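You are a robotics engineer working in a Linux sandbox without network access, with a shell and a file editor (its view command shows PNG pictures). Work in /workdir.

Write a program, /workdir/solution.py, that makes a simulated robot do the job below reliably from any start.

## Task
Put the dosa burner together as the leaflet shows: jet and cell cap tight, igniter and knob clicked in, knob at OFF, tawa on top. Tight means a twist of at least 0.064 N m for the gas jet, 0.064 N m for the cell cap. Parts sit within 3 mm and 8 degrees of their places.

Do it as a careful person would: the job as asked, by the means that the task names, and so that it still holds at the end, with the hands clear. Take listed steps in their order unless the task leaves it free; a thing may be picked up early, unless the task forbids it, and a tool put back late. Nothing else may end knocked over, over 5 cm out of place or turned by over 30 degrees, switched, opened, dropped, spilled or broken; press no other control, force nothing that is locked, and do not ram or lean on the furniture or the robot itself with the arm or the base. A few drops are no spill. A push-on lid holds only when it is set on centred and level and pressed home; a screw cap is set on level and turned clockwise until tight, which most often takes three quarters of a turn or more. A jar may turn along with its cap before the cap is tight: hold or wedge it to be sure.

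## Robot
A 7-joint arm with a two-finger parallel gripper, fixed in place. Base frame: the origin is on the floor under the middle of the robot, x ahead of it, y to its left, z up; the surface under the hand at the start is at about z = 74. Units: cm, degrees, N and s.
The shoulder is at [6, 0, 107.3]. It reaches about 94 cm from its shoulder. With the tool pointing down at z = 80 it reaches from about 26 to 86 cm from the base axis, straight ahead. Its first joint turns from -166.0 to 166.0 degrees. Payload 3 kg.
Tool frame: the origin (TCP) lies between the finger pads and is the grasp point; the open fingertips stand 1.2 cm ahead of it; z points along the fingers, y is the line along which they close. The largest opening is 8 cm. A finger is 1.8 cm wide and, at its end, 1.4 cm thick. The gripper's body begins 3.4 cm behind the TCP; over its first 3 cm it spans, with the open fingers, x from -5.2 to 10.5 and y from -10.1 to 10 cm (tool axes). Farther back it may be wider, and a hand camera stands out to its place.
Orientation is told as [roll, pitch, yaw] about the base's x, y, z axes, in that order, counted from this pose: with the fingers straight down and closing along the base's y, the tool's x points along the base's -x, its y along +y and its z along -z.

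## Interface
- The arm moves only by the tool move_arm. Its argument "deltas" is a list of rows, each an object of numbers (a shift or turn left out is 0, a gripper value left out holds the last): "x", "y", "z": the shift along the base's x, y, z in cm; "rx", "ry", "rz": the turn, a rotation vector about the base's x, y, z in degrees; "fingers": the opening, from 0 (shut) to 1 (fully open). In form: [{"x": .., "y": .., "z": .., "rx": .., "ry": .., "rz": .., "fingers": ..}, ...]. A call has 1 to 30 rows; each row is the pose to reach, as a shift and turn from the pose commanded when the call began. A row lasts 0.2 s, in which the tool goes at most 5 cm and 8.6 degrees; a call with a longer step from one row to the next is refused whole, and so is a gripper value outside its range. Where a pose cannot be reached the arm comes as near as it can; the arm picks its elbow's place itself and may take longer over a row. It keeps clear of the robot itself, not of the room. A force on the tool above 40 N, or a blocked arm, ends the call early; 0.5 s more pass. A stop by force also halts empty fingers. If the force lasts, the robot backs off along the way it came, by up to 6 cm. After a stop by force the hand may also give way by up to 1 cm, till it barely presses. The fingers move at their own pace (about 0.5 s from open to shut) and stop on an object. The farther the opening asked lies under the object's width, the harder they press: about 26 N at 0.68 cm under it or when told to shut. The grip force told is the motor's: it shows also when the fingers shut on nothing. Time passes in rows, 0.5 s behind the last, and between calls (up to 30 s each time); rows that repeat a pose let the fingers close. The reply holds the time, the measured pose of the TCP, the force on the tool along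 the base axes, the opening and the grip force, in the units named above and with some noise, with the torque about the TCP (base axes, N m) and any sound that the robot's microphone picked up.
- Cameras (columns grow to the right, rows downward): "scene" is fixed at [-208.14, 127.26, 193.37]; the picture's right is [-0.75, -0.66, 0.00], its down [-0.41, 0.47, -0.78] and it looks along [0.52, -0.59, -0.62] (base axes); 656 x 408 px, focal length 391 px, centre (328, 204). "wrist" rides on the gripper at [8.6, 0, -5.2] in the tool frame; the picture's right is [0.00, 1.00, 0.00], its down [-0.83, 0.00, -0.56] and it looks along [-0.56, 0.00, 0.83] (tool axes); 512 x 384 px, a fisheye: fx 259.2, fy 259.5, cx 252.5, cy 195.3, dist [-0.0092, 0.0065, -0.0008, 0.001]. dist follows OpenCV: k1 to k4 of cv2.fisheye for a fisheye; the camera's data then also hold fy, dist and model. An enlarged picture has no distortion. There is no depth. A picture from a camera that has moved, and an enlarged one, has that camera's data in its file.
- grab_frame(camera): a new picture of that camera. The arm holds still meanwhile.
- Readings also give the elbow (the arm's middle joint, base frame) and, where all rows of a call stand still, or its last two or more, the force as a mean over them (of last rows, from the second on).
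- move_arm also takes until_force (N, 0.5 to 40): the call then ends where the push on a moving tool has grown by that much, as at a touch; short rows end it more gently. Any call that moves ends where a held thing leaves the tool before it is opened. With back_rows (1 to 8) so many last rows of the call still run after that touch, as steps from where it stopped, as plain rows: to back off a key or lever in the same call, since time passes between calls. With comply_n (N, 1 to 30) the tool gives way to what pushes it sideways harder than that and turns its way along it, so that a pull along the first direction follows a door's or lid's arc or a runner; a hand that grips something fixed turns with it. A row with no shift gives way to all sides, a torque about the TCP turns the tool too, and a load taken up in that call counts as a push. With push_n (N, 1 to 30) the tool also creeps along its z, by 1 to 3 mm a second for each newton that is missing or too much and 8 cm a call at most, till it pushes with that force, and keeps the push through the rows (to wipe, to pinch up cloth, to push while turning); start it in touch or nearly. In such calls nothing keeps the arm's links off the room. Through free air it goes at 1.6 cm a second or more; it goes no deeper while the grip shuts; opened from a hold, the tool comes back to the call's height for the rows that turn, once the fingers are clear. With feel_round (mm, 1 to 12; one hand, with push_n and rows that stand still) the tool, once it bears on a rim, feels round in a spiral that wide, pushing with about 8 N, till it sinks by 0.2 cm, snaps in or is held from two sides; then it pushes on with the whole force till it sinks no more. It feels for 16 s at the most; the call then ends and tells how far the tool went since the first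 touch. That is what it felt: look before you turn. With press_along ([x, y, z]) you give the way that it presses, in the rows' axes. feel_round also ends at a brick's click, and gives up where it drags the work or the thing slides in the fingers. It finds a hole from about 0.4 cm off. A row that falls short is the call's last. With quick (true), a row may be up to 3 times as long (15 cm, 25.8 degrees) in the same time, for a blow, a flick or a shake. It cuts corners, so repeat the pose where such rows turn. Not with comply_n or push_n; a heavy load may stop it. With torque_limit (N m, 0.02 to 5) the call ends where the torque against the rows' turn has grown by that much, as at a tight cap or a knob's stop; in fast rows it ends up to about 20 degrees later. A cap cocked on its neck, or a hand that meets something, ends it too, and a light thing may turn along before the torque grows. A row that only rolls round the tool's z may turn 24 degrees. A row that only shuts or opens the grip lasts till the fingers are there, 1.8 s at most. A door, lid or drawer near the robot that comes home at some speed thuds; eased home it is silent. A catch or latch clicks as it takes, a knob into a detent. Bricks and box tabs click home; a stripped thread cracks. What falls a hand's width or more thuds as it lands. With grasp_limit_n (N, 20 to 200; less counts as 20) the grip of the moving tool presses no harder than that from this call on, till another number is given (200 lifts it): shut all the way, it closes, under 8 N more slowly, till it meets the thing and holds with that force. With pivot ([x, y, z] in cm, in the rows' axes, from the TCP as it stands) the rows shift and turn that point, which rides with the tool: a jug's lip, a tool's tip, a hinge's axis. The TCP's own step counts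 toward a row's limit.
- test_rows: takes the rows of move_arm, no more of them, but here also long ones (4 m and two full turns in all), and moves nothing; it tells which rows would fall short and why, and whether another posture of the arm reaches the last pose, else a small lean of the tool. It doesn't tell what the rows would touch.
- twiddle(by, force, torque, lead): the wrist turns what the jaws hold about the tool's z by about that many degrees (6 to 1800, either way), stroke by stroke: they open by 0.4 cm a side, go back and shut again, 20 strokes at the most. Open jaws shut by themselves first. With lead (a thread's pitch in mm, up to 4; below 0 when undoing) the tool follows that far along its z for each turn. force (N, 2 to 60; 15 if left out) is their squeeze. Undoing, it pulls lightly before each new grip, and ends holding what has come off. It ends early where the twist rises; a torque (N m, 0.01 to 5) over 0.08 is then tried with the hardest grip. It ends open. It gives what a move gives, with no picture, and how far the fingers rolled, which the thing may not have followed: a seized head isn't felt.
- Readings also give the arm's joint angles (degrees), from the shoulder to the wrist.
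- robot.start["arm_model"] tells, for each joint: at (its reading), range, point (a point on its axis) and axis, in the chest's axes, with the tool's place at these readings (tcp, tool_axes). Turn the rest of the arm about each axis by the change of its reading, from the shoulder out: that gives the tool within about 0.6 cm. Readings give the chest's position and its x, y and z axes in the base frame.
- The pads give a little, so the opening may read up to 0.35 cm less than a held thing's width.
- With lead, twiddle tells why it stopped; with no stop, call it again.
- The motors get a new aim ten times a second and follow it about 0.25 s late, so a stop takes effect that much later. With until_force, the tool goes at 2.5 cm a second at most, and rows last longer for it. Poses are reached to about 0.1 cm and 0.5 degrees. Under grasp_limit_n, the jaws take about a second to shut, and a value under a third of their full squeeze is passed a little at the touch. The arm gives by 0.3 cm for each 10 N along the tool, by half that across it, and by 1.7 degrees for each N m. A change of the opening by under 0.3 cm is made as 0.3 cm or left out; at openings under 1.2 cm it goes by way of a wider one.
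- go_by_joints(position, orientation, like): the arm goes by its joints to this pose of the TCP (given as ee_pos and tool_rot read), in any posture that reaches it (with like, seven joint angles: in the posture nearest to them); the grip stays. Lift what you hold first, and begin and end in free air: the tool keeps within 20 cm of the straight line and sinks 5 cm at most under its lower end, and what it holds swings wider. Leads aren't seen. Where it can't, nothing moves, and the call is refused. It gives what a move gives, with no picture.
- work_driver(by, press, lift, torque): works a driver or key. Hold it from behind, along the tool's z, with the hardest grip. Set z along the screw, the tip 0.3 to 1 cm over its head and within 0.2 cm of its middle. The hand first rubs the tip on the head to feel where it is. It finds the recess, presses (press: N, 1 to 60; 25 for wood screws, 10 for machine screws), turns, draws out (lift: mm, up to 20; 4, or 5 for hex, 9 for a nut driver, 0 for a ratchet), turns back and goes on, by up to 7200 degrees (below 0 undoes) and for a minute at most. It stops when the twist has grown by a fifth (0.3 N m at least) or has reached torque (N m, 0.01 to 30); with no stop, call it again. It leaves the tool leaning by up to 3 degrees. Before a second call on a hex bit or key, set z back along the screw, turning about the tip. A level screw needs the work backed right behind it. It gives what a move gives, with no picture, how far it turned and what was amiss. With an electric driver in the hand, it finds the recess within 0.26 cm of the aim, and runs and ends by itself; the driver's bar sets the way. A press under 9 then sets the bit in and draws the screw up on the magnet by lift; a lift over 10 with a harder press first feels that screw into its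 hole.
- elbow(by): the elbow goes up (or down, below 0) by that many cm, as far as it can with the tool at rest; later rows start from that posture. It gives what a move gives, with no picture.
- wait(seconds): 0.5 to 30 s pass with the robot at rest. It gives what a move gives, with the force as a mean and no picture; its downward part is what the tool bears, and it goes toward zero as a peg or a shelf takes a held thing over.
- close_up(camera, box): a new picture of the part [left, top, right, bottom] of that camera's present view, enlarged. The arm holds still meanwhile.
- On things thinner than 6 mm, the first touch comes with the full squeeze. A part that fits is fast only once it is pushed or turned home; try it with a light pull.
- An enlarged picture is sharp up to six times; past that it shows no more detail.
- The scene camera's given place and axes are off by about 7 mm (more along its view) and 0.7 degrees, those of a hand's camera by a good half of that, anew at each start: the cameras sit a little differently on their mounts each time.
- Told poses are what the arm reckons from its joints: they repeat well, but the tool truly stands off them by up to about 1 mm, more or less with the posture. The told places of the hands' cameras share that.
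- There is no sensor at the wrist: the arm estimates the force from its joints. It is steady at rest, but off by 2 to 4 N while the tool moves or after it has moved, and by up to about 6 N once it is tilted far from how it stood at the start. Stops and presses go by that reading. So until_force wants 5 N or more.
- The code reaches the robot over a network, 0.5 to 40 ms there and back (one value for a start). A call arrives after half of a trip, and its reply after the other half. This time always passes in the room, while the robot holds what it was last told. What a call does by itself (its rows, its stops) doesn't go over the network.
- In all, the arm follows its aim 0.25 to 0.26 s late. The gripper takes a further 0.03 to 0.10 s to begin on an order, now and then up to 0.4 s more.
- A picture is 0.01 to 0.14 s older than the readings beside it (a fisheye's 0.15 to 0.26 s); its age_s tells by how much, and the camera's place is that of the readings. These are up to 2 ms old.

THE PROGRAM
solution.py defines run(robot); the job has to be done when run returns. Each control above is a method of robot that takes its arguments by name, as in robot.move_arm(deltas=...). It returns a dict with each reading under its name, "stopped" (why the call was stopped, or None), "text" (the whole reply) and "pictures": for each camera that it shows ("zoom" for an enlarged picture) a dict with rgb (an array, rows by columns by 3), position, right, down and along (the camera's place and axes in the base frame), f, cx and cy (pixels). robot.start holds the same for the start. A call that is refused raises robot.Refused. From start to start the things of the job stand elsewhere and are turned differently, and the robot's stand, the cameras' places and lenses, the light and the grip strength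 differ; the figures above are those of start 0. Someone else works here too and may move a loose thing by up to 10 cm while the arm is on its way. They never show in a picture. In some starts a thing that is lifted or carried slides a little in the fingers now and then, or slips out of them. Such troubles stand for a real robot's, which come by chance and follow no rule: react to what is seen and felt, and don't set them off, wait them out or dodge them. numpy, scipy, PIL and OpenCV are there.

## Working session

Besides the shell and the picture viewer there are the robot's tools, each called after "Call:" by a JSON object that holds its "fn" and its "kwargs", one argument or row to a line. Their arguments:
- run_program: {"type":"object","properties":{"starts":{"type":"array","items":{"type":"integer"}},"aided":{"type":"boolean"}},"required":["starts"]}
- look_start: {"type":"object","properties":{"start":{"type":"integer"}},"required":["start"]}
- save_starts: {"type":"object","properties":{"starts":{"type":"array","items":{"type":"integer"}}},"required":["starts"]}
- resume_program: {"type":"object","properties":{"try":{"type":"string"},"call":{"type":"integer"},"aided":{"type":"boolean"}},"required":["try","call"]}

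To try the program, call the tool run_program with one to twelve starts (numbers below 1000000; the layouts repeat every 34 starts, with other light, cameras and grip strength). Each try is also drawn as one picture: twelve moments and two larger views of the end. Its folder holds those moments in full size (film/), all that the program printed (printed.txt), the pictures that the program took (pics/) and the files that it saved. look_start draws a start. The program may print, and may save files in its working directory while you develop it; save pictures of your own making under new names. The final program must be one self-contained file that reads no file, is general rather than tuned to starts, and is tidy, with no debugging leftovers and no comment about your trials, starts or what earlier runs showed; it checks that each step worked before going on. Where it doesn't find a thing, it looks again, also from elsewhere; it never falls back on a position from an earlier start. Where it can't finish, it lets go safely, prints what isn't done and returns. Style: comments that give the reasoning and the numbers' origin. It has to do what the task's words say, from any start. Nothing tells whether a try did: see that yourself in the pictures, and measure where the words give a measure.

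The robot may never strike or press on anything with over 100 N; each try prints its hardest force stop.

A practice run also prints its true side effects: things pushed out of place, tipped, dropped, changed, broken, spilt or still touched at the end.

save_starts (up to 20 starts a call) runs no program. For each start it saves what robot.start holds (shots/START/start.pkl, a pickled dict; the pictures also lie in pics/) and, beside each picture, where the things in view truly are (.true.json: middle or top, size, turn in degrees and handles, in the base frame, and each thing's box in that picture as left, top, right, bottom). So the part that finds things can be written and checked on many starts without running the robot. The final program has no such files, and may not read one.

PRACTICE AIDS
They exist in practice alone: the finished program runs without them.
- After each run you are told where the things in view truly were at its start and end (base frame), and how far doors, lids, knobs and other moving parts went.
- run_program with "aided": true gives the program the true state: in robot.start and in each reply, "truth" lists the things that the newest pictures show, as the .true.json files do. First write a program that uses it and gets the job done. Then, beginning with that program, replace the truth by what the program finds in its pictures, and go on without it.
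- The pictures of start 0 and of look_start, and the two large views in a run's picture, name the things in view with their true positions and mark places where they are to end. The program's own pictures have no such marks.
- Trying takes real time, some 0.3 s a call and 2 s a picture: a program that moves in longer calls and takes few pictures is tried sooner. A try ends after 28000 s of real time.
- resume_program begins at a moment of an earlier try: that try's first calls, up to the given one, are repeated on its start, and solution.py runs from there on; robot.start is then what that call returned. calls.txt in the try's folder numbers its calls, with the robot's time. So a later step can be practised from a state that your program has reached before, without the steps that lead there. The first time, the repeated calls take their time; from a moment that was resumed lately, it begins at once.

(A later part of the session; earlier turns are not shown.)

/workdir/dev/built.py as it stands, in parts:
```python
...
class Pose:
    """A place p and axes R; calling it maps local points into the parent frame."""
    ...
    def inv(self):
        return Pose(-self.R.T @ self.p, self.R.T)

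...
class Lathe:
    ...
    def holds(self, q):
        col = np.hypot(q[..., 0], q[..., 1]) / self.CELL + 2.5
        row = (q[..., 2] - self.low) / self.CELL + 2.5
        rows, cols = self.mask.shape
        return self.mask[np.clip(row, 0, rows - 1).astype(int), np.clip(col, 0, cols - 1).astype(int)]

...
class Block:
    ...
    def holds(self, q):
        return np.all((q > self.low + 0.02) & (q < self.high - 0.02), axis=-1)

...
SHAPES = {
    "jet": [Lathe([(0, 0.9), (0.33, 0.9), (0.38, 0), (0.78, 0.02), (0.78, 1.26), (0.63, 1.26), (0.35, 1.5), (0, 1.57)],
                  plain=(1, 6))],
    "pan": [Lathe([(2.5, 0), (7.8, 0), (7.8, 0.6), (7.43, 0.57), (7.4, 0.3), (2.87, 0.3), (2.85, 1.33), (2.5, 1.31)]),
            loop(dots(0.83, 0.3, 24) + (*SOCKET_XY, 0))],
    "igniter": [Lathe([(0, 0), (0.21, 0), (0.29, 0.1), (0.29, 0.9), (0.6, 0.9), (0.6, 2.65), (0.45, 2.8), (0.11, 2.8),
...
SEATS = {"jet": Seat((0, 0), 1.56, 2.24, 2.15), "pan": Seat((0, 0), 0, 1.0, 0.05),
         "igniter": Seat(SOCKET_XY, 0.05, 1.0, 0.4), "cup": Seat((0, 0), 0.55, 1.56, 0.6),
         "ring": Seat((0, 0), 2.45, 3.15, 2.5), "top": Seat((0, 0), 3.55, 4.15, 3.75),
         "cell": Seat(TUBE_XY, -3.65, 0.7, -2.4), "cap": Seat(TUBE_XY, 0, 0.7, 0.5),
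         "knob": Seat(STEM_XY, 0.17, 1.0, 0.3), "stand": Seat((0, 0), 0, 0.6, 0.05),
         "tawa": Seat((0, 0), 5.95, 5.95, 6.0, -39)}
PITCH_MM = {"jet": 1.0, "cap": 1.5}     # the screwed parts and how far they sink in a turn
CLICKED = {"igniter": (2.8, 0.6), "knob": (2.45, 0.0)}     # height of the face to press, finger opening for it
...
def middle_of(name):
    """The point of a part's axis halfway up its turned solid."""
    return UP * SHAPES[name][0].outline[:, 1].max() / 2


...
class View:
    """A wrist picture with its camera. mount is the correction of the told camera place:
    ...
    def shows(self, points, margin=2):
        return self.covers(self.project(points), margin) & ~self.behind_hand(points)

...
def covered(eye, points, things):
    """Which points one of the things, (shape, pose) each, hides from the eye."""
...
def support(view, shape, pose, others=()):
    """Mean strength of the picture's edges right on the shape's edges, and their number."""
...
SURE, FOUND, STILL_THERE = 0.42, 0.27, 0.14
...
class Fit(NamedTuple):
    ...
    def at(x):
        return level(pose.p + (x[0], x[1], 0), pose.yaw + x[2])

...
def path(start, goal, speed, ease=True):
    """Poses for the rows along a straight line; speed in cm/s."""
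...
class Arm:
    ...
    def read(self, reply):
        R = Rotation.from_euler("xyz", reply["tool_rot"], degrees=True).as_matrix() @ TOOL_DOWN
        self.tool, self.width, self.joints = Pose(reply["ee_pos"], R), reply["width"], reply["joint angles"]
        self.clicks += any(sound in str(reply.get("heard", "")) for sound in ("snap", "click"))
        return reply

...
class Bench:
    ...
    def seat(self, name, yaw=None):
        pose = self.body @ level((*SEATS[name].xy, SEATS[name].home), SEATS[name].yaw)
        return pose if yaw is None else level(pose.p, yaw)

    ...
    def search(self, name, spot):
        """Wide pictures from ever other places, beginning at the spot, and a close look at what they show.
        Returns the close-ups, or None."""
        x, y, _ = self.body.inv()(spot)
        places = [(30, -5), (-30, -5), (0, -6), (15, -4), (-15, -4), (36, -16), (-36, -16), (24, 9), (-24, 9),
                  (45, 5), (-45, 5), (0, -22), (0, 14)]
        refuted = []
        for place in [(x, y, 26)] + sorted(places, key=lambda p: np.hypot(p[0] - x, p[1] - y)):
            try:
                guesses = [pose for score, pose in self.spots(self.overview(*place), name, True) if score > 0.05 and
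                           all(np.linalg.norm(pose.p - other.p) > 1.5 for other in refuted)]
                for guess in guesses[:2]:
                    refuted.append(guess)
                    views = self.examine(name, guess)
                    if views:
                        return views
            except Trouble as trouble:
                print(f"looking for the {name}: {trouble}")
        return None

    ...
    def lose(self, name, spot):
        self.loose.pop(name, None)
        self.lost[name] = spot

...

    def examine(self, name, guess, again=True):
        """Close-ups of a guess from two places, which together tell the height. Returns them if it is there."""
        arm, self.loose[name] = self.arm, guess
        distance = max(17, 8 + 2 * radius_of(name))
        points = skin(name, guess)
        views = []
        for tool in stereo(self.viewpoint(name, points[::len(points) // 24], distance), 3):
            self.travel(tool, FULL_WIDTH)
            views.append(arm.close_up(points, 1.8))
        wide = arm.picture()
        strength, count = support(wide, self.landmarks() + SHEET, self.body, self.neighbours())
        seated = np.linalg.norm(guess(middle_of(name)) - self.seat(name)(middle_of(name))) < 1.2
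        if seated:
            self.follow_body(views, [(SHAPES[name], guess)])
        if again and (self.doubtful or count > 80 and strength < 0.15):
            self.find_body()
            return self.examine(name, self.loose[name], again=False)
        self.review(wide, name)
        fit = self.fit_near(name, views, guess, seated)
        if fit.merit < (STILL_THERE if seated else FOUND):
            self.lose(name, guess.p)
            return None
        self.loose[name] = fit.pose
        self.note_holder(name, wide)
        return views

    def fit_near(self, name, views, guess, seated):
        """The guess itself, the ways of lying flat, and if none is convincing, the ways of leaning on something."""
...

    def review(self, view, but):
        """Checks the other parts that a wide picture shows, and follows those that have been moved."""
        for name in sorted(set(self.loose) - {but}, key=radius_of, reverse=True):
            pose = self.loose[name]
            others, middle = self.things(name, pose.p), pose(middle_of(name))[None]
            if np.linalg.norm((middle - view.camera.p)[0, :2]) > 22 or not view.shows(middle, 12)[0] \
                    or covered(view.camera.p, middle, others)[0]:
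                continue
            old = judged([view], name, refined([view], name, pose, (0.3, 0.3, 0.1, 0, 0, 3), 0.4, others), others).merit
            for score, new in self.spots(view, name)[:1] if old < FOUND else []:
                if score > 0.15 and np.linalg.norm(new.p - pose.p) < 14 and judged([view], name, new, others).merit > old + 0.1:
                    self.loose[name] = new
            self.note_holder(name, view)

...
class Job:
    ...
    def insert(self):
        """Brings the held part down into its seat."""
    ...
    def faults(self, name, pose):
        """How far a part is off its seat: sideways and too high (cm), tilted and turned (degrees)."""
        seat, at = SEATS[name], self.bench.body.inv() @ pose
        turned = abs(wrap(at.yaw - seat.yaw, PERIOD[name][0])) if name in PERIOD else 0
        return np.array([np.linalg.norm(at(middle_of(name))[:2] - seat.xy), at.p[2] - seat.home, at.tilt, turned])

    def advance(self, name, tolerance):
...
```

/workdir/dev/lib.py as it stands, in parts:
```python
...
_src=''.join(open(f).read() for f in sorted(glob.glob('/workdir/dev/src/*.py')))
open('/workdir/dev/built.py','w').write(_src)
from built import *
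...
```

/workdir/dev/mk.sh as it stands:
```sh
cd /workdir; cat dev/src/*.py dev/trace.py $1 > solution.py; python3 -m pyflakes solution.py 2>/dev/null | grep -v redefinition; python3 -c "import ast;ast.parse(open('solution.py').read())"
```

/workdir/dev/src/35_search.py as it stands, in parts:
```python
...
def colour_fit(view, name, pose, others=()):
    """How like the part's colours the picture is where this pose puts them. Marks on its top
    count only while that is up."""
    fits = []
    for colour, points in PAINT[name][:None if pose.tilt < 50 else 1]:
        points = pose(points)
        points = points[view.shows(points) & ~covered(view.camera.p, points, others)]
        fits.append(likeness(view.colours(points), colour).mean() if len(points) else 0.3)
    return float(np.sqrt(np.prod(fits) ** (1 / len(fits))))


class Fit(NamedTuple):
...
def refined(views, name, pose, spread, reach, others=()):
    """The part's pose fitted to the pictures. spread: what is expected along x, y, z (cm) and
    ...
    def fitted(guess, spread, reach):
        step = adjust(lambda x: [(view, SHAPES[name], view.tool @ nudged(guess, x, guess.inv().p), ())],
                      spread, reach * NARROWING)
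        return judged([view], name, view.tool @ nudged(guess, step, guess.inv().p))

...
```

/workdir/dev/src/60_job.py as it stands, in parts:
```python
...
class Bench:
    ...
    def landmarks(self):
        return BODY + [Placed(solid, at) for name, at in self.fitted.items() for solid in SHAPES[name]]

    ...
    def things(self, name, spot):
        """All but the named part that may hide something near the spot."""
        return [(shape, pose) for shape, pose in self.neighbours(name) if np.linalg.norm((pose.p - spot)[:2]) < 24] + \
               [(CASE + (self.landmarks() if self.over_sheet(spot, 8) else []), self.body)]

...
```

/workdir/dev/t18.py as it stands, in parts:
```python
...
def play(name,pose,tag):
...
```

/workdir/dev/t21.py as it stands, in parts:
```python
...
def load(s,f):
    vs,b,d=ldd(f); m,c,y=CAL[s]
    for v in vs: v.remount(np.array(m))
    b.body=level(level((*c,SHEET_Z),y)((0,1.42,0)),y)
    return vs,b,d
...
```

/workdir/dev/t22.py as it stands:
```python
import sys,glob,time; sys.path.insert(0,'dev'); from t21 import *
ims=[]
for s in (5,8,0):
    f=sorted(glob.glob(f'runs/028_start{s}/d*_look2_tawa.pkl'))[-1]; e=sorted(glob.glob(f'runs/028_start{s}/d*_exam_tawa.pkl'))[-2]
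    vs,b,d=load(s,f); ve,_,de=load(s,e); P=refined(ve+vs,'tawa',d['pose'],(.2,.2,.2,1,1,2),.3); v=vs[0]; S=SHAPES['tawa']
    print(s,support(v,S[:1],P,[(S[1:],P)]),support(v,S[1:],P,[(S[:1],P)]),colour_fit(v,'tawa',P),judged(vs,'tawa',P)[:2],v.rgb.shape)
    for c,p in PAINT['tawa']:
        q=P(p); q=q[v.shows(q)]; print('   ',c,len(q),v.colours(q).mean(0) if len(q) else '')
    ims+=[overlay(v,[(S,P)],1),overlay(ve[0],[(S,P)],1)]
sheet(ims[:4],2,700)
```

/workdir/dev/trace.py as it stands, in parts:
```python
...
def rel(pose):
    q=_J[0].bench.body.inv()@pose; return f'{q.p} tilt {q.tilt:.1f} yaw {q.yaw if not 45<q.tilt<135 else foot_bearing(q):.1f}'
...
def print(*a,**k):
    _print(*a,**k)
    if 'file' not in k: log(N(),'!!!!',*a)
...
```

View /workdir/dev/m.png

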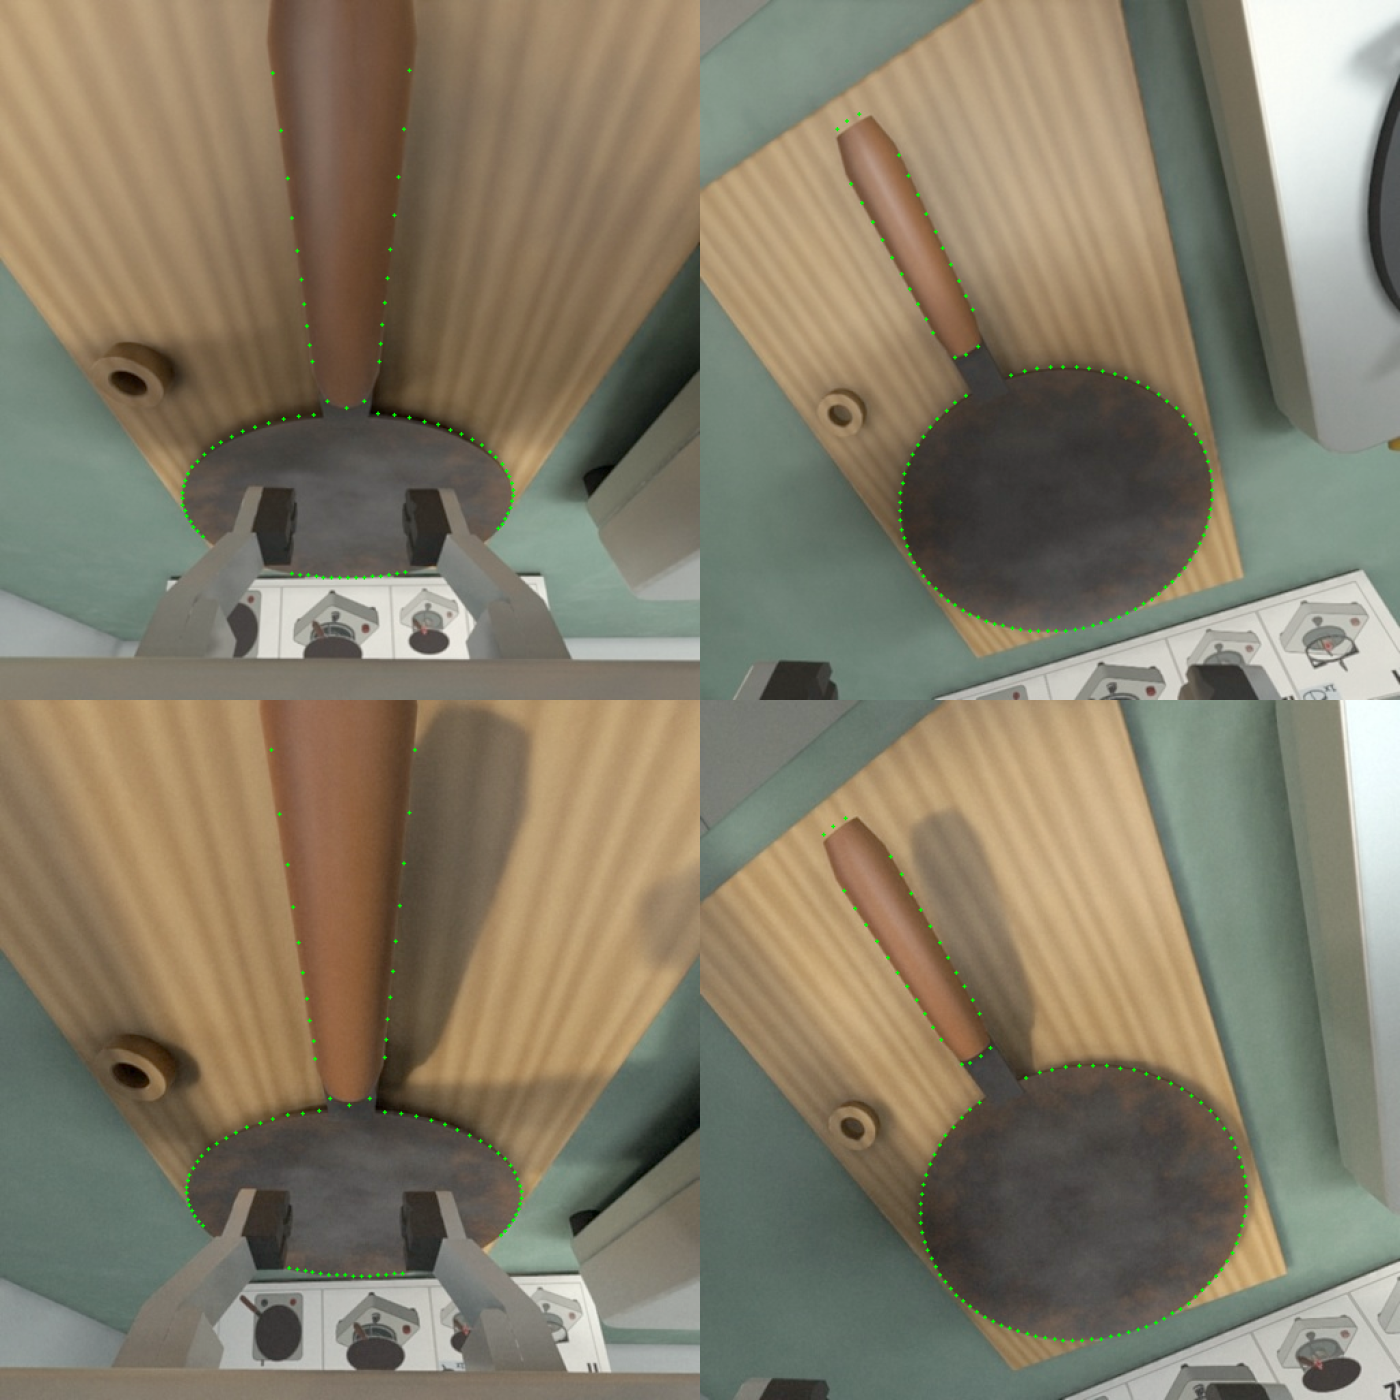

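```bash
cd /workdir && python3 - <<'EOF'
p='dev/src/35_search.py'; s=open(p).read()
s=s.replace('''        points = pose(points)
        points = points[view.shows(points) & ~covered(view.camera.p, points, others)]
''','''        own = [([solid], pose) for solid in SHAPES[name][1:] if not solid.holds(points).any()]
        points = pose(points)
        points = points[view.shows(points) & ~covered(view.camera.p, points, [*own, *others])]
''')
open(p,'w').write(s)
EOF
python3 dev/t22.py | grep -v '^ '
cat > dev/t23.py <<'EOF'
import sys,glob,time; sys.path.insert(0,'dev'); from t21 import *
for s in map(int,sys.argv[1:]):
    for name,prev in [('pan','jet'),('igniter','pan'),('cup','igniter'),('ring','cup'),('top','ring'),('cap','cell'),('stand','top'),('tawa','stand'),('jet',None),('cell',None),('knob',None)]:
        f=sorted(glob.glob(f'runs/028_start{s}/d*_exam_{prev}.pkl'))[-1] if prev else sorted(glob.glob(f'runs/028_start{s}/d*_in_{name}.pkl'))[-1]
        vs,b,d=load(s,f); t=time.time()
        if prev: b.fitted[prev]=b.body.inv()@d['pose']; b.loose.pop(prev,None)
        else:
            c=ld(f'runs/029_start{s}/cal.pkl'); vs=[View(v['pic'],np.array(CAL[s][0]),Pose(*v['tool']),v['width'],d['tint']) for v in c['views'][1:3]]; b.fitted={}
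        fit=b.fit_near(name,vs,b.seat(name),True)
        print(s,name,'absent',rel(b,fit.pose),f'm {fit.merit:.2f} w {fit.weight:.1f}',f'{time.time()-t:.0f}s',flush=True)
EOF
(python3 dev/t23.py 5 > dev/o5.txt &  python3 dev/t23.py 8 0 > dev/o8.txt; wait); cat dev/o5.txt dev/o8.txt
```

```text
5 (0.540543455701741, 62) (0.521303291152723, 23) 0.46500866865958107 (0.24684343956048976, 1.8470672556456667) (512, 512, 3)
8 (0.6255018788383867, 62) (0.23478266183790233, 23) 0.5143454193076876 (0.19710706752434468, 1.3430343259161088) (512, 512, 3)
0 (0.6054637575606192, 65) (0.5891620989223504, 23) 0.6478165703730926 (0.3869131842972699, 3.0218615843922203) (512, 512, 3)
5 pan absent [0.06 0.17 0.56] tilt 2.2 yaw 1.2 m 0.14 w 1.5 8s
5 igniter absent [0.15 3.1  2.48] tilt 134.3 yaw -64.1 m 0.13 w 0.6 3s
5 cup absent [ 0.23 -0.51  2.87] tilt 175.1 yaw -137.9 m 0.51 w 2.8 1s
5 ring absent [0.01 0.16 3.63] tilt 176.1 yaw -137.9 m 0.24 w 3.2 10s
5 top absent [-0.08 -1.79  5.05] tilt 174.3 yaw -17.8 m 0.11 w 1.2 6s
5 cap absent [ -6.81 -13.28   1.72] tilt 99.4 yaw -121.0 m 0.08 w 0.8 5s
5 stand absent [ 0.03  0.1  -0.42] tilt 0.9 yaw -0.2 m 0.12 w 1.4 9s
5 tawa absent [-0.02  1.53 13.6 ] tilt 38.2 yaw -75.1 m 0.11 w 0.5 6s
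5 jet absent [-0.58 -0.94  2.2 ] tilt 91.3 yaw -169.6 m 0.12 w 0.4 2s
5 cell absent [ -6.74 -12.35  -3.57] tilt 1.9 yaw 42.0 m 0.22 w 0.9 1s
5 knob absent [  7.56 -14.29   2.49] tilt 46.5 yaw 19.6 m 0.06 w 0.4 6s
8 pan absent [ 0.22  0.14 -0.38] tilt 4.0 yaw 1.3 m 0.15 w 1.5 8s
8 igniter absent [ 0.07  2.71 -0.1 ] tilt 0.6 yaw 45.8 m 0.11 w 0.5 3s
8 cup absent [ 0.25 -0.43  2.81] tilt 175.0 yaw -134.1 m 0.52 w 2.7 1s
8 ring absent [ 1.28 -0.96  5.39] tilt 92.6 yaw -56.4 m 0.09 w 1.0 10s
8 top absent [0.08 0.12 6.48] tilt 60.9 yaw -52.6 m 0.13 w 1.1 6s
8 cap absent [ -6.31 -13.48   1.34] tilt 86.1 yaw -85.2 m 0.07 w 0.8 5s
8 stand absent [ 0.03 -0.99 -0.13] tilt 0.6 yaw 126.0 m 0.16 w 1.5 10s
8 tawa absent [ 0.26  1.71 13.58] tilt 37.9 yaw -73.1 m 0.10 w 0.5 6s
8 jet absent [ 0.04 -0.61  3.13] tilt 150.3 yaw -54.3 m 0.13 w 0.5 2s
8 cell absent [ -7.21 -12.24  -2.98] tilt 1.6 yaw 0.0 m 0.20 w 0.8 1s
8 knob absent [  6.97 -13.59   1.33] tilt 44.0 yaw 71.0 m 0.08 w 0.5 6s
0 pan absent [-0.03  0.2   0.47] tilt 3.7 yaw -0.2 m 0.13 w 1.4 8s
0 igniter absent [-0.07  2.95  3.18] tilt 155.6 yaw 64.6 m 0.14 w 0.7 3s
0 cup absent [ 0.34 -0.44  2.75] tilt 174.1 yaw -135.1 m 0.48 w 2.3 1s
0 ring absent [0.1  0.02 3.65] tilt 174.3 yaw -135.1 m 0.13 w 1.8 10s
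0 top absent [ 0.44 -0.42  6.62] tilt 64.5 yaw -75.4 m 0.10 w 1.0 6s
0 cap absent [ -5.95 -13.95   2.61] tilt 70.7 yaw -94.9 m 0.08 w 0.8 5s
0 stand absent [ 0.01 -0.93 -0.18] tilt 0.7 yaw 127.8 m 0.13 w 1.2 9s
0 tawa absent [ 1.03  1.01 13.54] tilt 39.3 yaw -59.7 m 0.10 w 0.4 6s
0 jet absent [ 0.06 -0.93  1.49] tilt 0.9 yaw 44.8 m 0.10 w 0.4 2s
0 cell absent [ -6.89 -12.3   -3.72] tilt 1.9 yaw 44.8 m 0.22 w 0.8 1s
0 knob absent [  7.65 -14.38   2.51] tilt 45.3 yaw -1.5 m 0.07 w 0.4 5s
```

```bash
cd /workdir && git status 2>/dev/null | head -3; grep -n "own = " dev/src/35_search.py; grep -n "aside" dev/src/60_job.py | head; cat > dev/t24.py <<'EOF'
import sys,glob,time; sys.path.insert(0,'dev'); from t21 import *
def through(b,view,name,pose):
    (m0,n0),(m1,n1)=(support(view,b.landmarks(),b.body,o) for o in ((),[(SHAPES[name],pose)]))
    return round((m0*n0-m1*n1)/max(n0-n1,1),2),n0-n1
for s in map(int,sys.argv[1:]):
    for name,prev in [('cup','igniter'),('ring','cup'),('cell',None)]:
        f=sorted(glob.glob(f'runs/028_start{s}/d*_exam_{prev}.pkl'))[-1] if prev else sorted(glob.glob(f'runs/028_start{s}/d*_in_{name}.pkl'))[-1]
        vs,b,d=load(s,f); t=time.time()
        if prev: b.fitted[prev]=b.body.inv()@d['pose']; b.loose.pop(prev,None)
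        else:
            c=ld(f'runs/029_start{s}/cal.pkl'); vs=[View(v['pic'],np.array(CAL[s][0]),Pose(*v['tool']),v['width'],d['tint']) for v in c['views'][1:3]]; b.fitted={}
        fit=b.fit_near(name,vs,b.seat(name),True)
        print(s,name,'absent',f'm {fit.merit:.2f}',[through(b,v,name,fit.pose) for v in vs],flush=True)
    for name in SEATS:
        vs,b,d=load(s,sorted(glob.glob(f'runs/028_start{s}/d*_exam_{name}.pkl'))[-1])
        P=refined(vs,name,d['pose'],(.2,.2,.3,2,2,3),.3,b.things(name,d['pose'].p))
        print(s,name,'there',[through(b,v,name,P) for v in vs],flush=True)
EOF
(python3 dev/t24.py 5 > dev/o5.txt &  python3 dev/t24.py 8 0 > dev/o8.txt; wait); cat dev/o5.txt dev/o8.txt
```

```text
94:        own = [([solid], pose) for solid in SHAPES[name][1:] if not solid.holds(points).any()]
196:    down = view.tool.R.T @ -UP
83:        aside = np.linalg.norm(points[:, :2] - start.p[:2] - share[:, None] * line, axis=1)
84:        top = points[aside < 3 + max(11, np.linalg.norm(held, axis=1).max()), 2].max(initial=BOARD_Z + 1.2)
116:        for reach, aside in product((42, 56), (0, 35, -35, 70, -70)):
117:            heading = float(np.clip(first + aside, -150, 150))
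125:    def body_view(self, body, twist, pitch, distance, aside=0):
127:        tool = aimed_at(body((0, -6, 0)), body.yaw + 90 + twist, pitch, distance) @ Pose((0, aside, 0))
157:        for twist, aside in product((-70, 0, 70, 140), (-8, 8)):
158:            views += self.body_view(body, twist, 0, 24, aside)
5 cup absent m 0.51 [(0.65, 58), (0.8, 45)]
5 ring absent m 0.24 [(0.44, 168), (0.5, 156)]
5 cell absent m 0.22 [(0.71, 15), (0.69, 15)]
5 jet there [(0.31, 96), (0.32, 101)]
5 pan there [(0.35, 63), (0.35, 65)]
5 igniter there [(0.26, 72), (0.27, 73)]
5 cup there [(0.22, 395), (0.22, 388)]
5 ring there [(0.28, 274), (0.26, 274)]
5 top there [(0.15, 227), (0.18, 231)]
5 cell there [(0.39, 23), (0.37, 21)]
5 cap there [(0.2, 183), (0.22, 170)]
5 knob there [(0.24, 74), (0.27, 81)]
5 stand there [(0.23, 36), (0.15, 43)]
5 tawa there [(0.13, 526), (0.12, 535)]Traceback (most recent call last):
  File "/workdir/dev/t24.py", line 1, in <module>
    import sys,glob,time; sys.path.insert(0,'dev'); from t21 import *
                                                    ^^^^^^^^^^^^^^^^^
  File "/workdir/dev/t21.py", line 1, in <module>
    import sys,glob,time; sys.path.insert(0,'dev'); from lib import *
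                                                    ^^^^^^^^^^^^^^^^^
  File "/workdir/dev/lib.py", line 5, in <module>
    np.set_printoptions(suppress=True,linewidth=170,precision=3)
    ^^
NameError: name 'np' is not defined
```

```bash
cd /workdir && python3 - <<'EOF'
p='dev/lib.py'; s=open(p).read()
s=s.replace("open('/workdir/dev/built.py','w').write(_src)","import os\nif not os.path.exists('/workdir/dev/built.py') or open('/workdir/dev/built.py').read()!=_src:\n    with open(f'/workdir/dev/built{os.getpid()}.tmp','w') as _f: _f.write(_src)\n    os.replace(f'/workdir/dev/built{os.getpid()}.tmp','/workdir/dev/built.py')")
open(p,'w').write(s)
p='dev/src/60_job.py'; s=open(p).read()
s=s.replace('''                    views = self.examine(name, guess)
''','''                    views = self.examine(name, guess, expected=False)
''')
s=s.replace('''    def examine(self, name, guess, again=True):''','''    def examine(self, name, guess, expected=True, again=True):''')
s=s.replace('''            return self.examine(name, self.loose[name], again=False)
''','''            return self.examine(name, self.loose[name], expected, again=False)
''')
s=s.replace('''        if fit.merit < (STILL_THERE if seated else FOUND):
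            self.lose(name, guess.p)
''','''        # Little may show of a part that has just been put in its seat, so less proof will do there.
        if fit.merit < STILL_THERE if seated and expected else \\
                fit.merit < FOUND or self.shows_through(views[0], name, fit.pose):
            self.lose(name, guess.p)
''')
s=s.replace('''    def review(self, view, but):''','''    def shows_through(self, view, name, pose):
        """Whether the burner's edges that the part would hide are plainly there. Then it is the burner
        itself that looks like the part, as the pan's collar looks like the cup."""
        (whole, n), (rest, m) = (support(view, self.landmarks(), self.body, front)
                                 for front in ((), [(SHAPES[name], pose)]))
        return n - m > 12 and (whole * n - rest * m) / (n - m) > 0.45

    def review(self, view, but):''')
open(p,'w').write(s)
p='dev/src/70_work.py'; s=open(p).read()
s=s.replace('''        return np.array([np.linalg.norm(at(middle_of(name))[:2] - seat.xy), at.p[2] - seat.home, at.tilt, turned])
''','''        aside = np.linalg.norm(at(middle_of(name))[:2] - seat.xy)
        # All but stand and tawa nest with under 1 mm of play. What seems more is the body's creep,
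        # which cannot be followed where the part hides its seat.
        return np.array([aside - (0 if name in ("stand", "tawa") else 0.4), at.p[2] - seat.home, at.tilt, turned])
''')
open(p,'w').write(s)
EOF
grep -n "off\[0\]\|off < " dev/src/70_work.py
```

```text
329:        if np.all(off < tolerance) and (name in self.fast or name not in (*PITCH_MM, *CLICKED)):
334:        fast = name in self.fast and off[0] < 1 and off[2] < 20
337:        elif name in CLICKED and (fast or np.all(off < (0.35, 0.5, 10, 8))):
339:        elif name in PITCH_MM and (fast or np.all(off < (0.25, 0.75, 6, 1))):
```

```bash
cd /workdir && python3 - <<'EOF'
p='dev/src/70_work.py'; s=open(p).read()
s=s.replace('''        aside = np.linalg.norm(at(middle_of(name))[:2] - seat.xy)
        # All but stand and tawa nest with under 1 mm of play. What seems more is the body's creep,
        # which cannot be followed where the part hides its seat.
        return np.array([aside - (0 if name in ("stand", "tawa") else 0.4), at.p[2] - seat.home, at.tilt, turned])
''','''        return np.array([np.linalg.norm(at(middle_of(name))[:2] - seat.xy), at.p[2] - seat.home, at.tilt, turned])
''')
s=s.replace('''        if np.all(off < tolerance) and (name in self.fast or name not in (*PITCH_MM, *CLICKED)):
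''','''        # All but stand and tawa nest with under 1 mm of play once they are down. What seems more is
        # the body's creep, which cannot be followed where a part hides its own seat.
        creep = np.array([0 if name in ("stand", "tawa") else 0.4, 0, 0, 0])
        if np.all(off - creep < tolerance) and (name in self.fast or name not in (*PITCH_MM, *CLICKED)):
''')
open(p,'w').write(s)
EOF
bash dev/mk.sh
```

```text
(no output)
```

Call:
{"fn": "run_program", "kwargs": {
  "starts": [2,3,6,9,11,22,33],
  "aided": true
}}

```text
start 2: the program ran to its end; ended at 984 s after 633 calls; force stops 0; side effects: none; picture: runs/030_start2/film.png
truly, at the start (base frame, cm): steel burner body middle [42.2, 45.9, 78.7], turned -46.0 degrees; drip pan middle [10.6, 69.6, 75.7], turned -55.0 degrees; burner cup middle [29.4, 63.2, 76.3], turned -55.0 degrees; flame ring middle [22.3, 59.6, 75.8], turned 135.0 degrees; burner top middle [16.0, 53.5, 75.7], turned -55.0 degrees; round pan stand middle [26.8, 79.9, 78.0], turned -55.0 degrees; igniter cell middle [66.3, 18.7, 77.5], turned -45.0 degrees; black iron tawa middle [64.7, 30.5, 77.4], turned -135.0 degrees; gas jet middle [24.6, 66.0, 75.7], turned -55.0 degrees; spark igniter middle [35.6, 70.5, 75.6], turned 81.0 degrees; gas knob middle [60.5, 13.9, 76.2], turned -45.0 degrees; cell cap middle [49.4, 26.5, 75.9], turned -45.0 degrees; parts board middle [64.2, 30.1, 75.1], turned -45.0 degrees
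truly, at the end (base frame, cm): steel burner body middle [42.1, 45.9, 78.7], turned -46.0 degrees; drip pan middle [43.2, 47.0, 81.9], turned -46.0 degrees; round pan stand middle [43.2, 46.9, 84.2], turned -47.0 degrees; black iron tawa middle [43.7, 40.4, 89.6], turned -85.0 degrees; gas knob middle [39.3, 33.2, 82.7], turned -47.0 degrees; cell cap middle [29.3, 43.6, 82.1], turned -112.0 degrees
igniter: a finger met something on its way down
igniter: a finger met something on its way down
igniter: a finger met something on its way down
igniter: a finger met something on its way down
igniter: a finger met something on its way down
cup: the arm stopped on its way: stopped in row 1: the held thing left the tool; the commanded pose is now the measured one
the burner is assembled

start 3: the program ran to its end; ended at 625 s after 446 calls; force stops 0; side effects: none; picture: runs/030_start3/film.png
truly, at the start (base frame, cm): steel burner body middle [44.3, 41.5, 78.7], turned -47.0 degrees; drip pan middle [13.4, 62.1, 75.7], turned -45.0 degrees; burner cup middle [33.0, 59.2, 76.3], turned -45.0 degrees; flame ring middle [24.4, 55.1, 75.8], turned -122.0 degrees; burner top middle [18.4, 49.0, 75.7], turned -68.0 degrees; round pan stand middle [27.5, 75.2, 78.0], turned -45.0 degrees; igniter cell middle [67.6, 12.9, 77.5], turned -47.0 degrees; black iron tawa middle [66.2, 24.7, 77.4], turned -137.0 degrees; spark igniter middle [37.4, 65.0, 75.6], turned 98.0 degrees; gas knob middle [61.7, 8.3, 76.2], turned -47.0 degrees; cell cap middle [50.9, 21.2, 75.9], turned -47.0 degrees; parts board middle [65.8, 24.3, 75.1], turned -47.0 degrees
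truly, at the end (base frame, cm): steel burner body middle [44.3, 41.5, 78.7], turned -47.0 degrees; drip pan middle [45.3, 42.5, 81.9], turned -46.0 degrees; burner cup middle [33.0, 59.2, 76.3], turned -45.0 degrees; flame ring middle [24.4, 55.1, 75.8], turned -122.0 degrees; burner top middle [18.4, 49.0, 75.7], turned -68.0 degrees; round pan stand middle [27.5, 75.2, 78.0], turned -45.0 degrees; black iron tawa middle [66.2, 24.7, 77.4], turned -137.0 degrees; gas jet middle [45.3, 42.4, 83.5], turned 38.0 degrees; spark igniter middle [37.2, 64.9, 75.6], turned -173.0 degrees; parts board middle [24.5, 65.1, 75.1], turned -45.0 degrees
jet: it is no longer where it was
igniter: a finger met something on its way down
igniter: a finger met something on its way down
igniter: a finger met something on its way down
igniter: a finger met something on its way down
igniter: a finger met something on its way down
igniter: a finger met something on its way down
igniter: a finger met something on its way down
igniter: a finger met something on its way down
igniter: a finger met something on its way down
igniter: a finger met something on its way down
igniter: a finger met something on its way down
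igniter: a finger met something on its way down
igniter: a finger met something on its way down
igniter: a finger met something on its way down
igniter: a finger met something on its way down
igniter: a finger met something on its way down
not done: igniter, cup, ring, top, cell, cap, knob, stand, tawa

start 6: the program ran to its end; ended at 401 s after 285 calls; force stops 0; side effects: none; picture: runs/030_start6/film.png
truly, at the start (base frame, cm): steel burner body middle [50.6, 47.4, 78.7], turned -41.0 degrees; drip pan middle [15.4, 65.5, 75.7], turned -59.0 degrees; burner cup middle [37.4, 64.0, 76.3], turned -41.0 degrees; flame ring middle [31.8, 57.5, 75.8], turned -41.0 degrees; burner top middle [25.6, 49.4, 75.7], turned -50.0 degrees; round pan stand middle [30.8, 79.6, 78.0], turned -41.0 degrees; black iron tawa middle [71.5, 27.0, 77.4], turned -133.0 degrees; gas jet middle [32.1, 65.6, 75.7], turned -41.0 degrees; spark igniter middle [42.8, 75.1, 75.6], turned -116.0 degrees; gas knob middle [67.8, 10.3, 76.2], turned -43.0 degrees; cell cap middle [56.3, 22.6, 75.9], turned -43.0 degrees; parts board middle [28.5, 69.3, 75.1], turned -41.0 degrees
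truly, at the end (base frame, cm): steel burner body middle [50.6, 47.4, 78.7], turned -41.0 degrees; drip pan middle [51.5, 48.5, 81.9], turned -41.0 degrees; burner cup middle [37.4, 64.0, 76.3], turned -41.0 degrees; flame ring middle [31.8, 57.5, 75.8], turned -41.0 degrees; round pan stand middle [30.8, 79.6, 78.0], turned -41.0 degrees; black iron tawa middle [71.5, 27.0, 77.4], turned -133.0 degrees; spark igniter middle [42.6, 75.2, 75.6], turned 155.0 degrees; parts board middle [28.5, 69.3, 75.1], turned -41.0 degrees
igniter: the hand cannot get at it
igniter: the hand cannot get at it
igniter: the hand cannot get at it
igniter: the hand cannot get at it
igniter: the hand cannot get at it
igniter: the hand cannot get at it
igniter: the hand cannot get at it
igniter: the hand cannot get at it
igniter: the hand cannot get at it
igniter: the hand cannot get at it
igniter: the hand cannot get at it
igniter: the hand cannot get at it
igniter: the hand cannot get at it
igniter: the hand cannot get at it
igniter: the hand cannot get at it
igniter: the hand cannot get at it
not done: igniter, cup, ring, top, cell, cap, knob, stand, tawa

start 9: the program ran to its end; ended at 420 s after 272 calls; force stops 0; side effects: none; picture: runs/030_start9/film.png
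truly, at the start (base frame, cm): steel burner body middle [50.0, 47.3, 78.7], turned -46.0 degrees; drip pan middle [18.5, 65.6, 75.7], turned -45.0 degrees; burner cup middle [39.5, 63.6, 76.3], turned -174.0 degrees; flame ring middle [32.1, 56.6, 75.8], turned -45.0 degrees; burner top middle [27.9, 48.4, 75.7], turned 120.0 degrees; round pan stand middle [32.7, 78.6, 78.0], turned -45.0 degrees; igniter cell middle [72.8, 17.5, 77.5], turned -47.0 degrees; black iron tawa middle [71.4, 29.2, 77.4], turned -137.0 degrees; gas knob middle [66.8, 12.8, 76.2], turned -47.0 degrees; cell cap middle [56.1, 25.8, 75.9], turned -47.0 degrees
truly, at the end (base frame, cm): steel burner body middle [50.0, 47.4, 78.7], turned -46.0 degrees; drip pan middle [51.0, 48.4, 81.9], turned -45.0 degrees; round pan stand middle [32.7, 78.6, 78.0], turned -45.0 degrees; black iron tawa middle [71.4, 29.2, 77.4], turned -137.0 degrees; spark igniter middle [52.6, 63.7, 74.6], turned -60.0 degrees; dosa burner leaflet middle [96.3, 52.3, 87.3], turned -43.0 degrees; parts board middle [71.0, 28.8, 75.1], turned -47.0 degrees
igniter: the hand cannot get at it
igniter: the hand cannot get at it
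igniter: the hand cannot get at it
igniter: the hand cannot get at it
igniter: the hand cannot get at it
igniter: the hand cannot get at it
igniter: the hand cannot get at it
igniter: the hand cannot get at it
igniter: the hand cannot get at it
igniter: the hand cannot get at it
igniter: the hand cannot get at it
igniter: the hand cannot get at it
igniter: the hand cannot get at it
igniter: the hand cannot get at it
igniter: the hand cannot get at it
igniter: the hand cannot get at it
not done: igniter, cup, ring, top, cell, cap, knob, stand, tawa

start 11: the program ran to its end; ended at 795 s after 500 calls; force stops 0; side effects: none; picture: runs/030_start11/film.png
truly, at the start (base frame, cm): steel burner body middle [47.2, 42.9, 78.7], turned -46.0 degrees; drip pan middle [14.3, 58.1, 75.7], turned -40.0 degrees; burner cup middle [34.6, 57.2, 76.3], turned -44.0 degrees; flame ring middle [28.6, 51.0, 75.8], turned -44.0 degrees; burner top middle [23.3, 45.0, 75.7], turned -44.0 degrees; round pan stand middle [28.7, 73.1, 78.0], turned -44.0 degrees; igniter cell middle [71.1, 14.8, 77.5], turned -45.0 degrees; black iron tawa middle [69.4, 26.5, 77.4], turned -135.0 degrees; gas jet middle [29.4, 59.0, 75.7], turned -44.0 degrees; spark igniter middle [40.8, 64.0, 77.0], turned -44.0 degrees; gas knob middle [65.3, 10.0, 76.2], turned -45.0 degrees; cell cap middle [54.1, 22.6, 75.9], turned -45.0 degrees; parts board middle [69.0, 26.1, 75.1], turned -45.0 degrees
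truly, at the end (base frame, cm): steel burner body middle [47.2, 42.9, 78.7], turned -46.0 degrees; drip pan middle [48.2, 43.8, 81.9], turned -46.0 degrees; round pan stand middle [48.2, 43.9, 84.2], turned -46.0 degrees; black iron tawa middle [48.7, 37.3, 89.6], turned -85.0 degrees; gas knob middle [44.4, 30.1, 82.7], turned -47.0 degrees; cell cap middle [34.3, 40.5, 82.1], turned -121.0 degrees
truly, parts that move: dosa box inner wall turns from 90 (shut) to 0 (open) degrees: -0 at the start, -0 to -0 on the way, -0 at the end
the burner is assembled

start 22: the program ran to its end; ended at 859 s after 525 calls; force stops 0; side effects: none; picture: runs/030_start22/film.png
truly, at the start (base frame, cm): steel burner body middle [49.6, 39.7, 78.7], turned -45.0 degrees; drip pan middle [14.4, 58.0, 75.7], turned -141.0 degrees; burner cup middle [36.0, 56.5, 76.3], turned -50.0 degrees; flame ring middle [29.4, 51.0, 75.8], turned -50.0 degrees; burner top middle [23.8, 43.5, 75.7], turned 147.0 degrees; round pan stand middle [31.9, 73.0, 78.0], turned -50.0 degrees; igniter cell middle [73.2, 8.1, 77.5], turned -43.0 degrees; black iron tawa middle [71.0, 19.7, 77.4], turned -133.0 degrees; gas jet middle [27.7, 59.6, 75.7], turned -41.0 degrees; spark igniter middle [42.9, 62.6, 77.0], turned -50.0 degrees; gas knob middle [67.6, 3.0, 76.2], turned -43.0 degrees; cell cap middle [55.9, 15.2, 75.9], turned -43.0 degrees; parts board middle [70.6, 19.3, 75.1], turned -43.0 degrees
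truly, at the end (base frame, cm): steel burner body middle [49.6, 39.5, 78.7], turned -45.0 degrees; drip pan middle [50.6, 40.5, 81.9], turned -43.0 degrees; round pan stand middle [50.7, 40.5, 84.2], turned -135.0 degrees; black iron tawa middle [51.4, 33.9, 89.6], turned -84.0 degrees; gas knob middle [47.0, 26.7, 82.7], turned -45.0 degrees; cell cap middle [36.8, 36.8, 82.1], turned -22.0 degrees
cap: it is no longer where it was
cap: it sits too askew in the fingers to be screwed on
the burner is assembled

start 33: the program ran to its end; ended at 376 s after 258 calls; force stops 0; side effects: none; picture: runs/030_start33/film.png
truly, at the start (base frame, cm): steel burner body middle [68.1, 3.4, 78.7], turned -91.0 degrees; drip pan middle [55.8, 42.2, 75.7], turned 30.0 degrees; burner cup middle [71.3, 22.3, 76.3], turned -90.0 degrees; flame ring middle [62.7, 22.3, 75.8], turned -90.0 degrees; burner top middle [52.3, 24.6, 75.7], turned 62.0 degrees; round pan stand middle [78.7, 37.5, 78.0], turned -90.0 degrees; igniter cell middle [62.1, -32.9, 77.5], turned -89.0 degrees; black iron tawa middle [69.0, -23.3, 77.4], turned -179.0 degrees; gas jet middle [62.0, 29.0, 75.7], turned 149.0 degrees; gas knob middle [54.6, -32.4, 76.2], turned -89.0 degrees; cell cap middle [55.3, -15.6, 75.9], turned -89.0 degrees
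truly, at the end (base frame, cm): steel burner body middle [68.0, 3.4, 78.7], turned -91.0 degrees; drip pan middle [69.5, 3.4, 81.9], turned -92.0 degrees; burner cup middle [71.3, 22.3, 76.3], turned -90.0 degrees; flame ring middle [62.7, 22.3, 75.8], turned -90.0 degrees; burner top middle [52.3, 24.6, 75.7], turned 62.0 degrees; round pan stand middle [78.7, 37.5, 78.0], turned -90.0 degrees; black iron tawa middle [69.0, -23.3, 77.4], turned -179.0 degrees; gas jet middle [69.4, 3.4, 83.5], turned 93.0 degrees; spark igniter middle [80.8, 25.7, 75.6], turned -115.0 degrees; parts board middle [69.5, 32.5, 75.1], turned -90.0 degrees
igniter: the hand cannot get at it
igniter: the hand cannot get at it
igniter: the hand cannot get at it
igniter: the hand cannot get at it
igniter: the hand cannot get at it
igniter: the hand cannot get at it
igniter: the hand cannot get at it
igniter: the hand cannot get at it
igniter: the hand cannot get at it
igniter: the hand cannot get at it
igniter: the hand cannot get at it
igniter: the hand cannot get at it
igniter: the hand cannot get at it
igniter: the hand cannot get at it
igniter: the hand cannot get at it
igniter: the hand cannot get at it
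leaving: the arm stopped on its way: the pose is out of reach
not done: igniter, cup, ring, top, cell, cap, knob, stand, tawa
```

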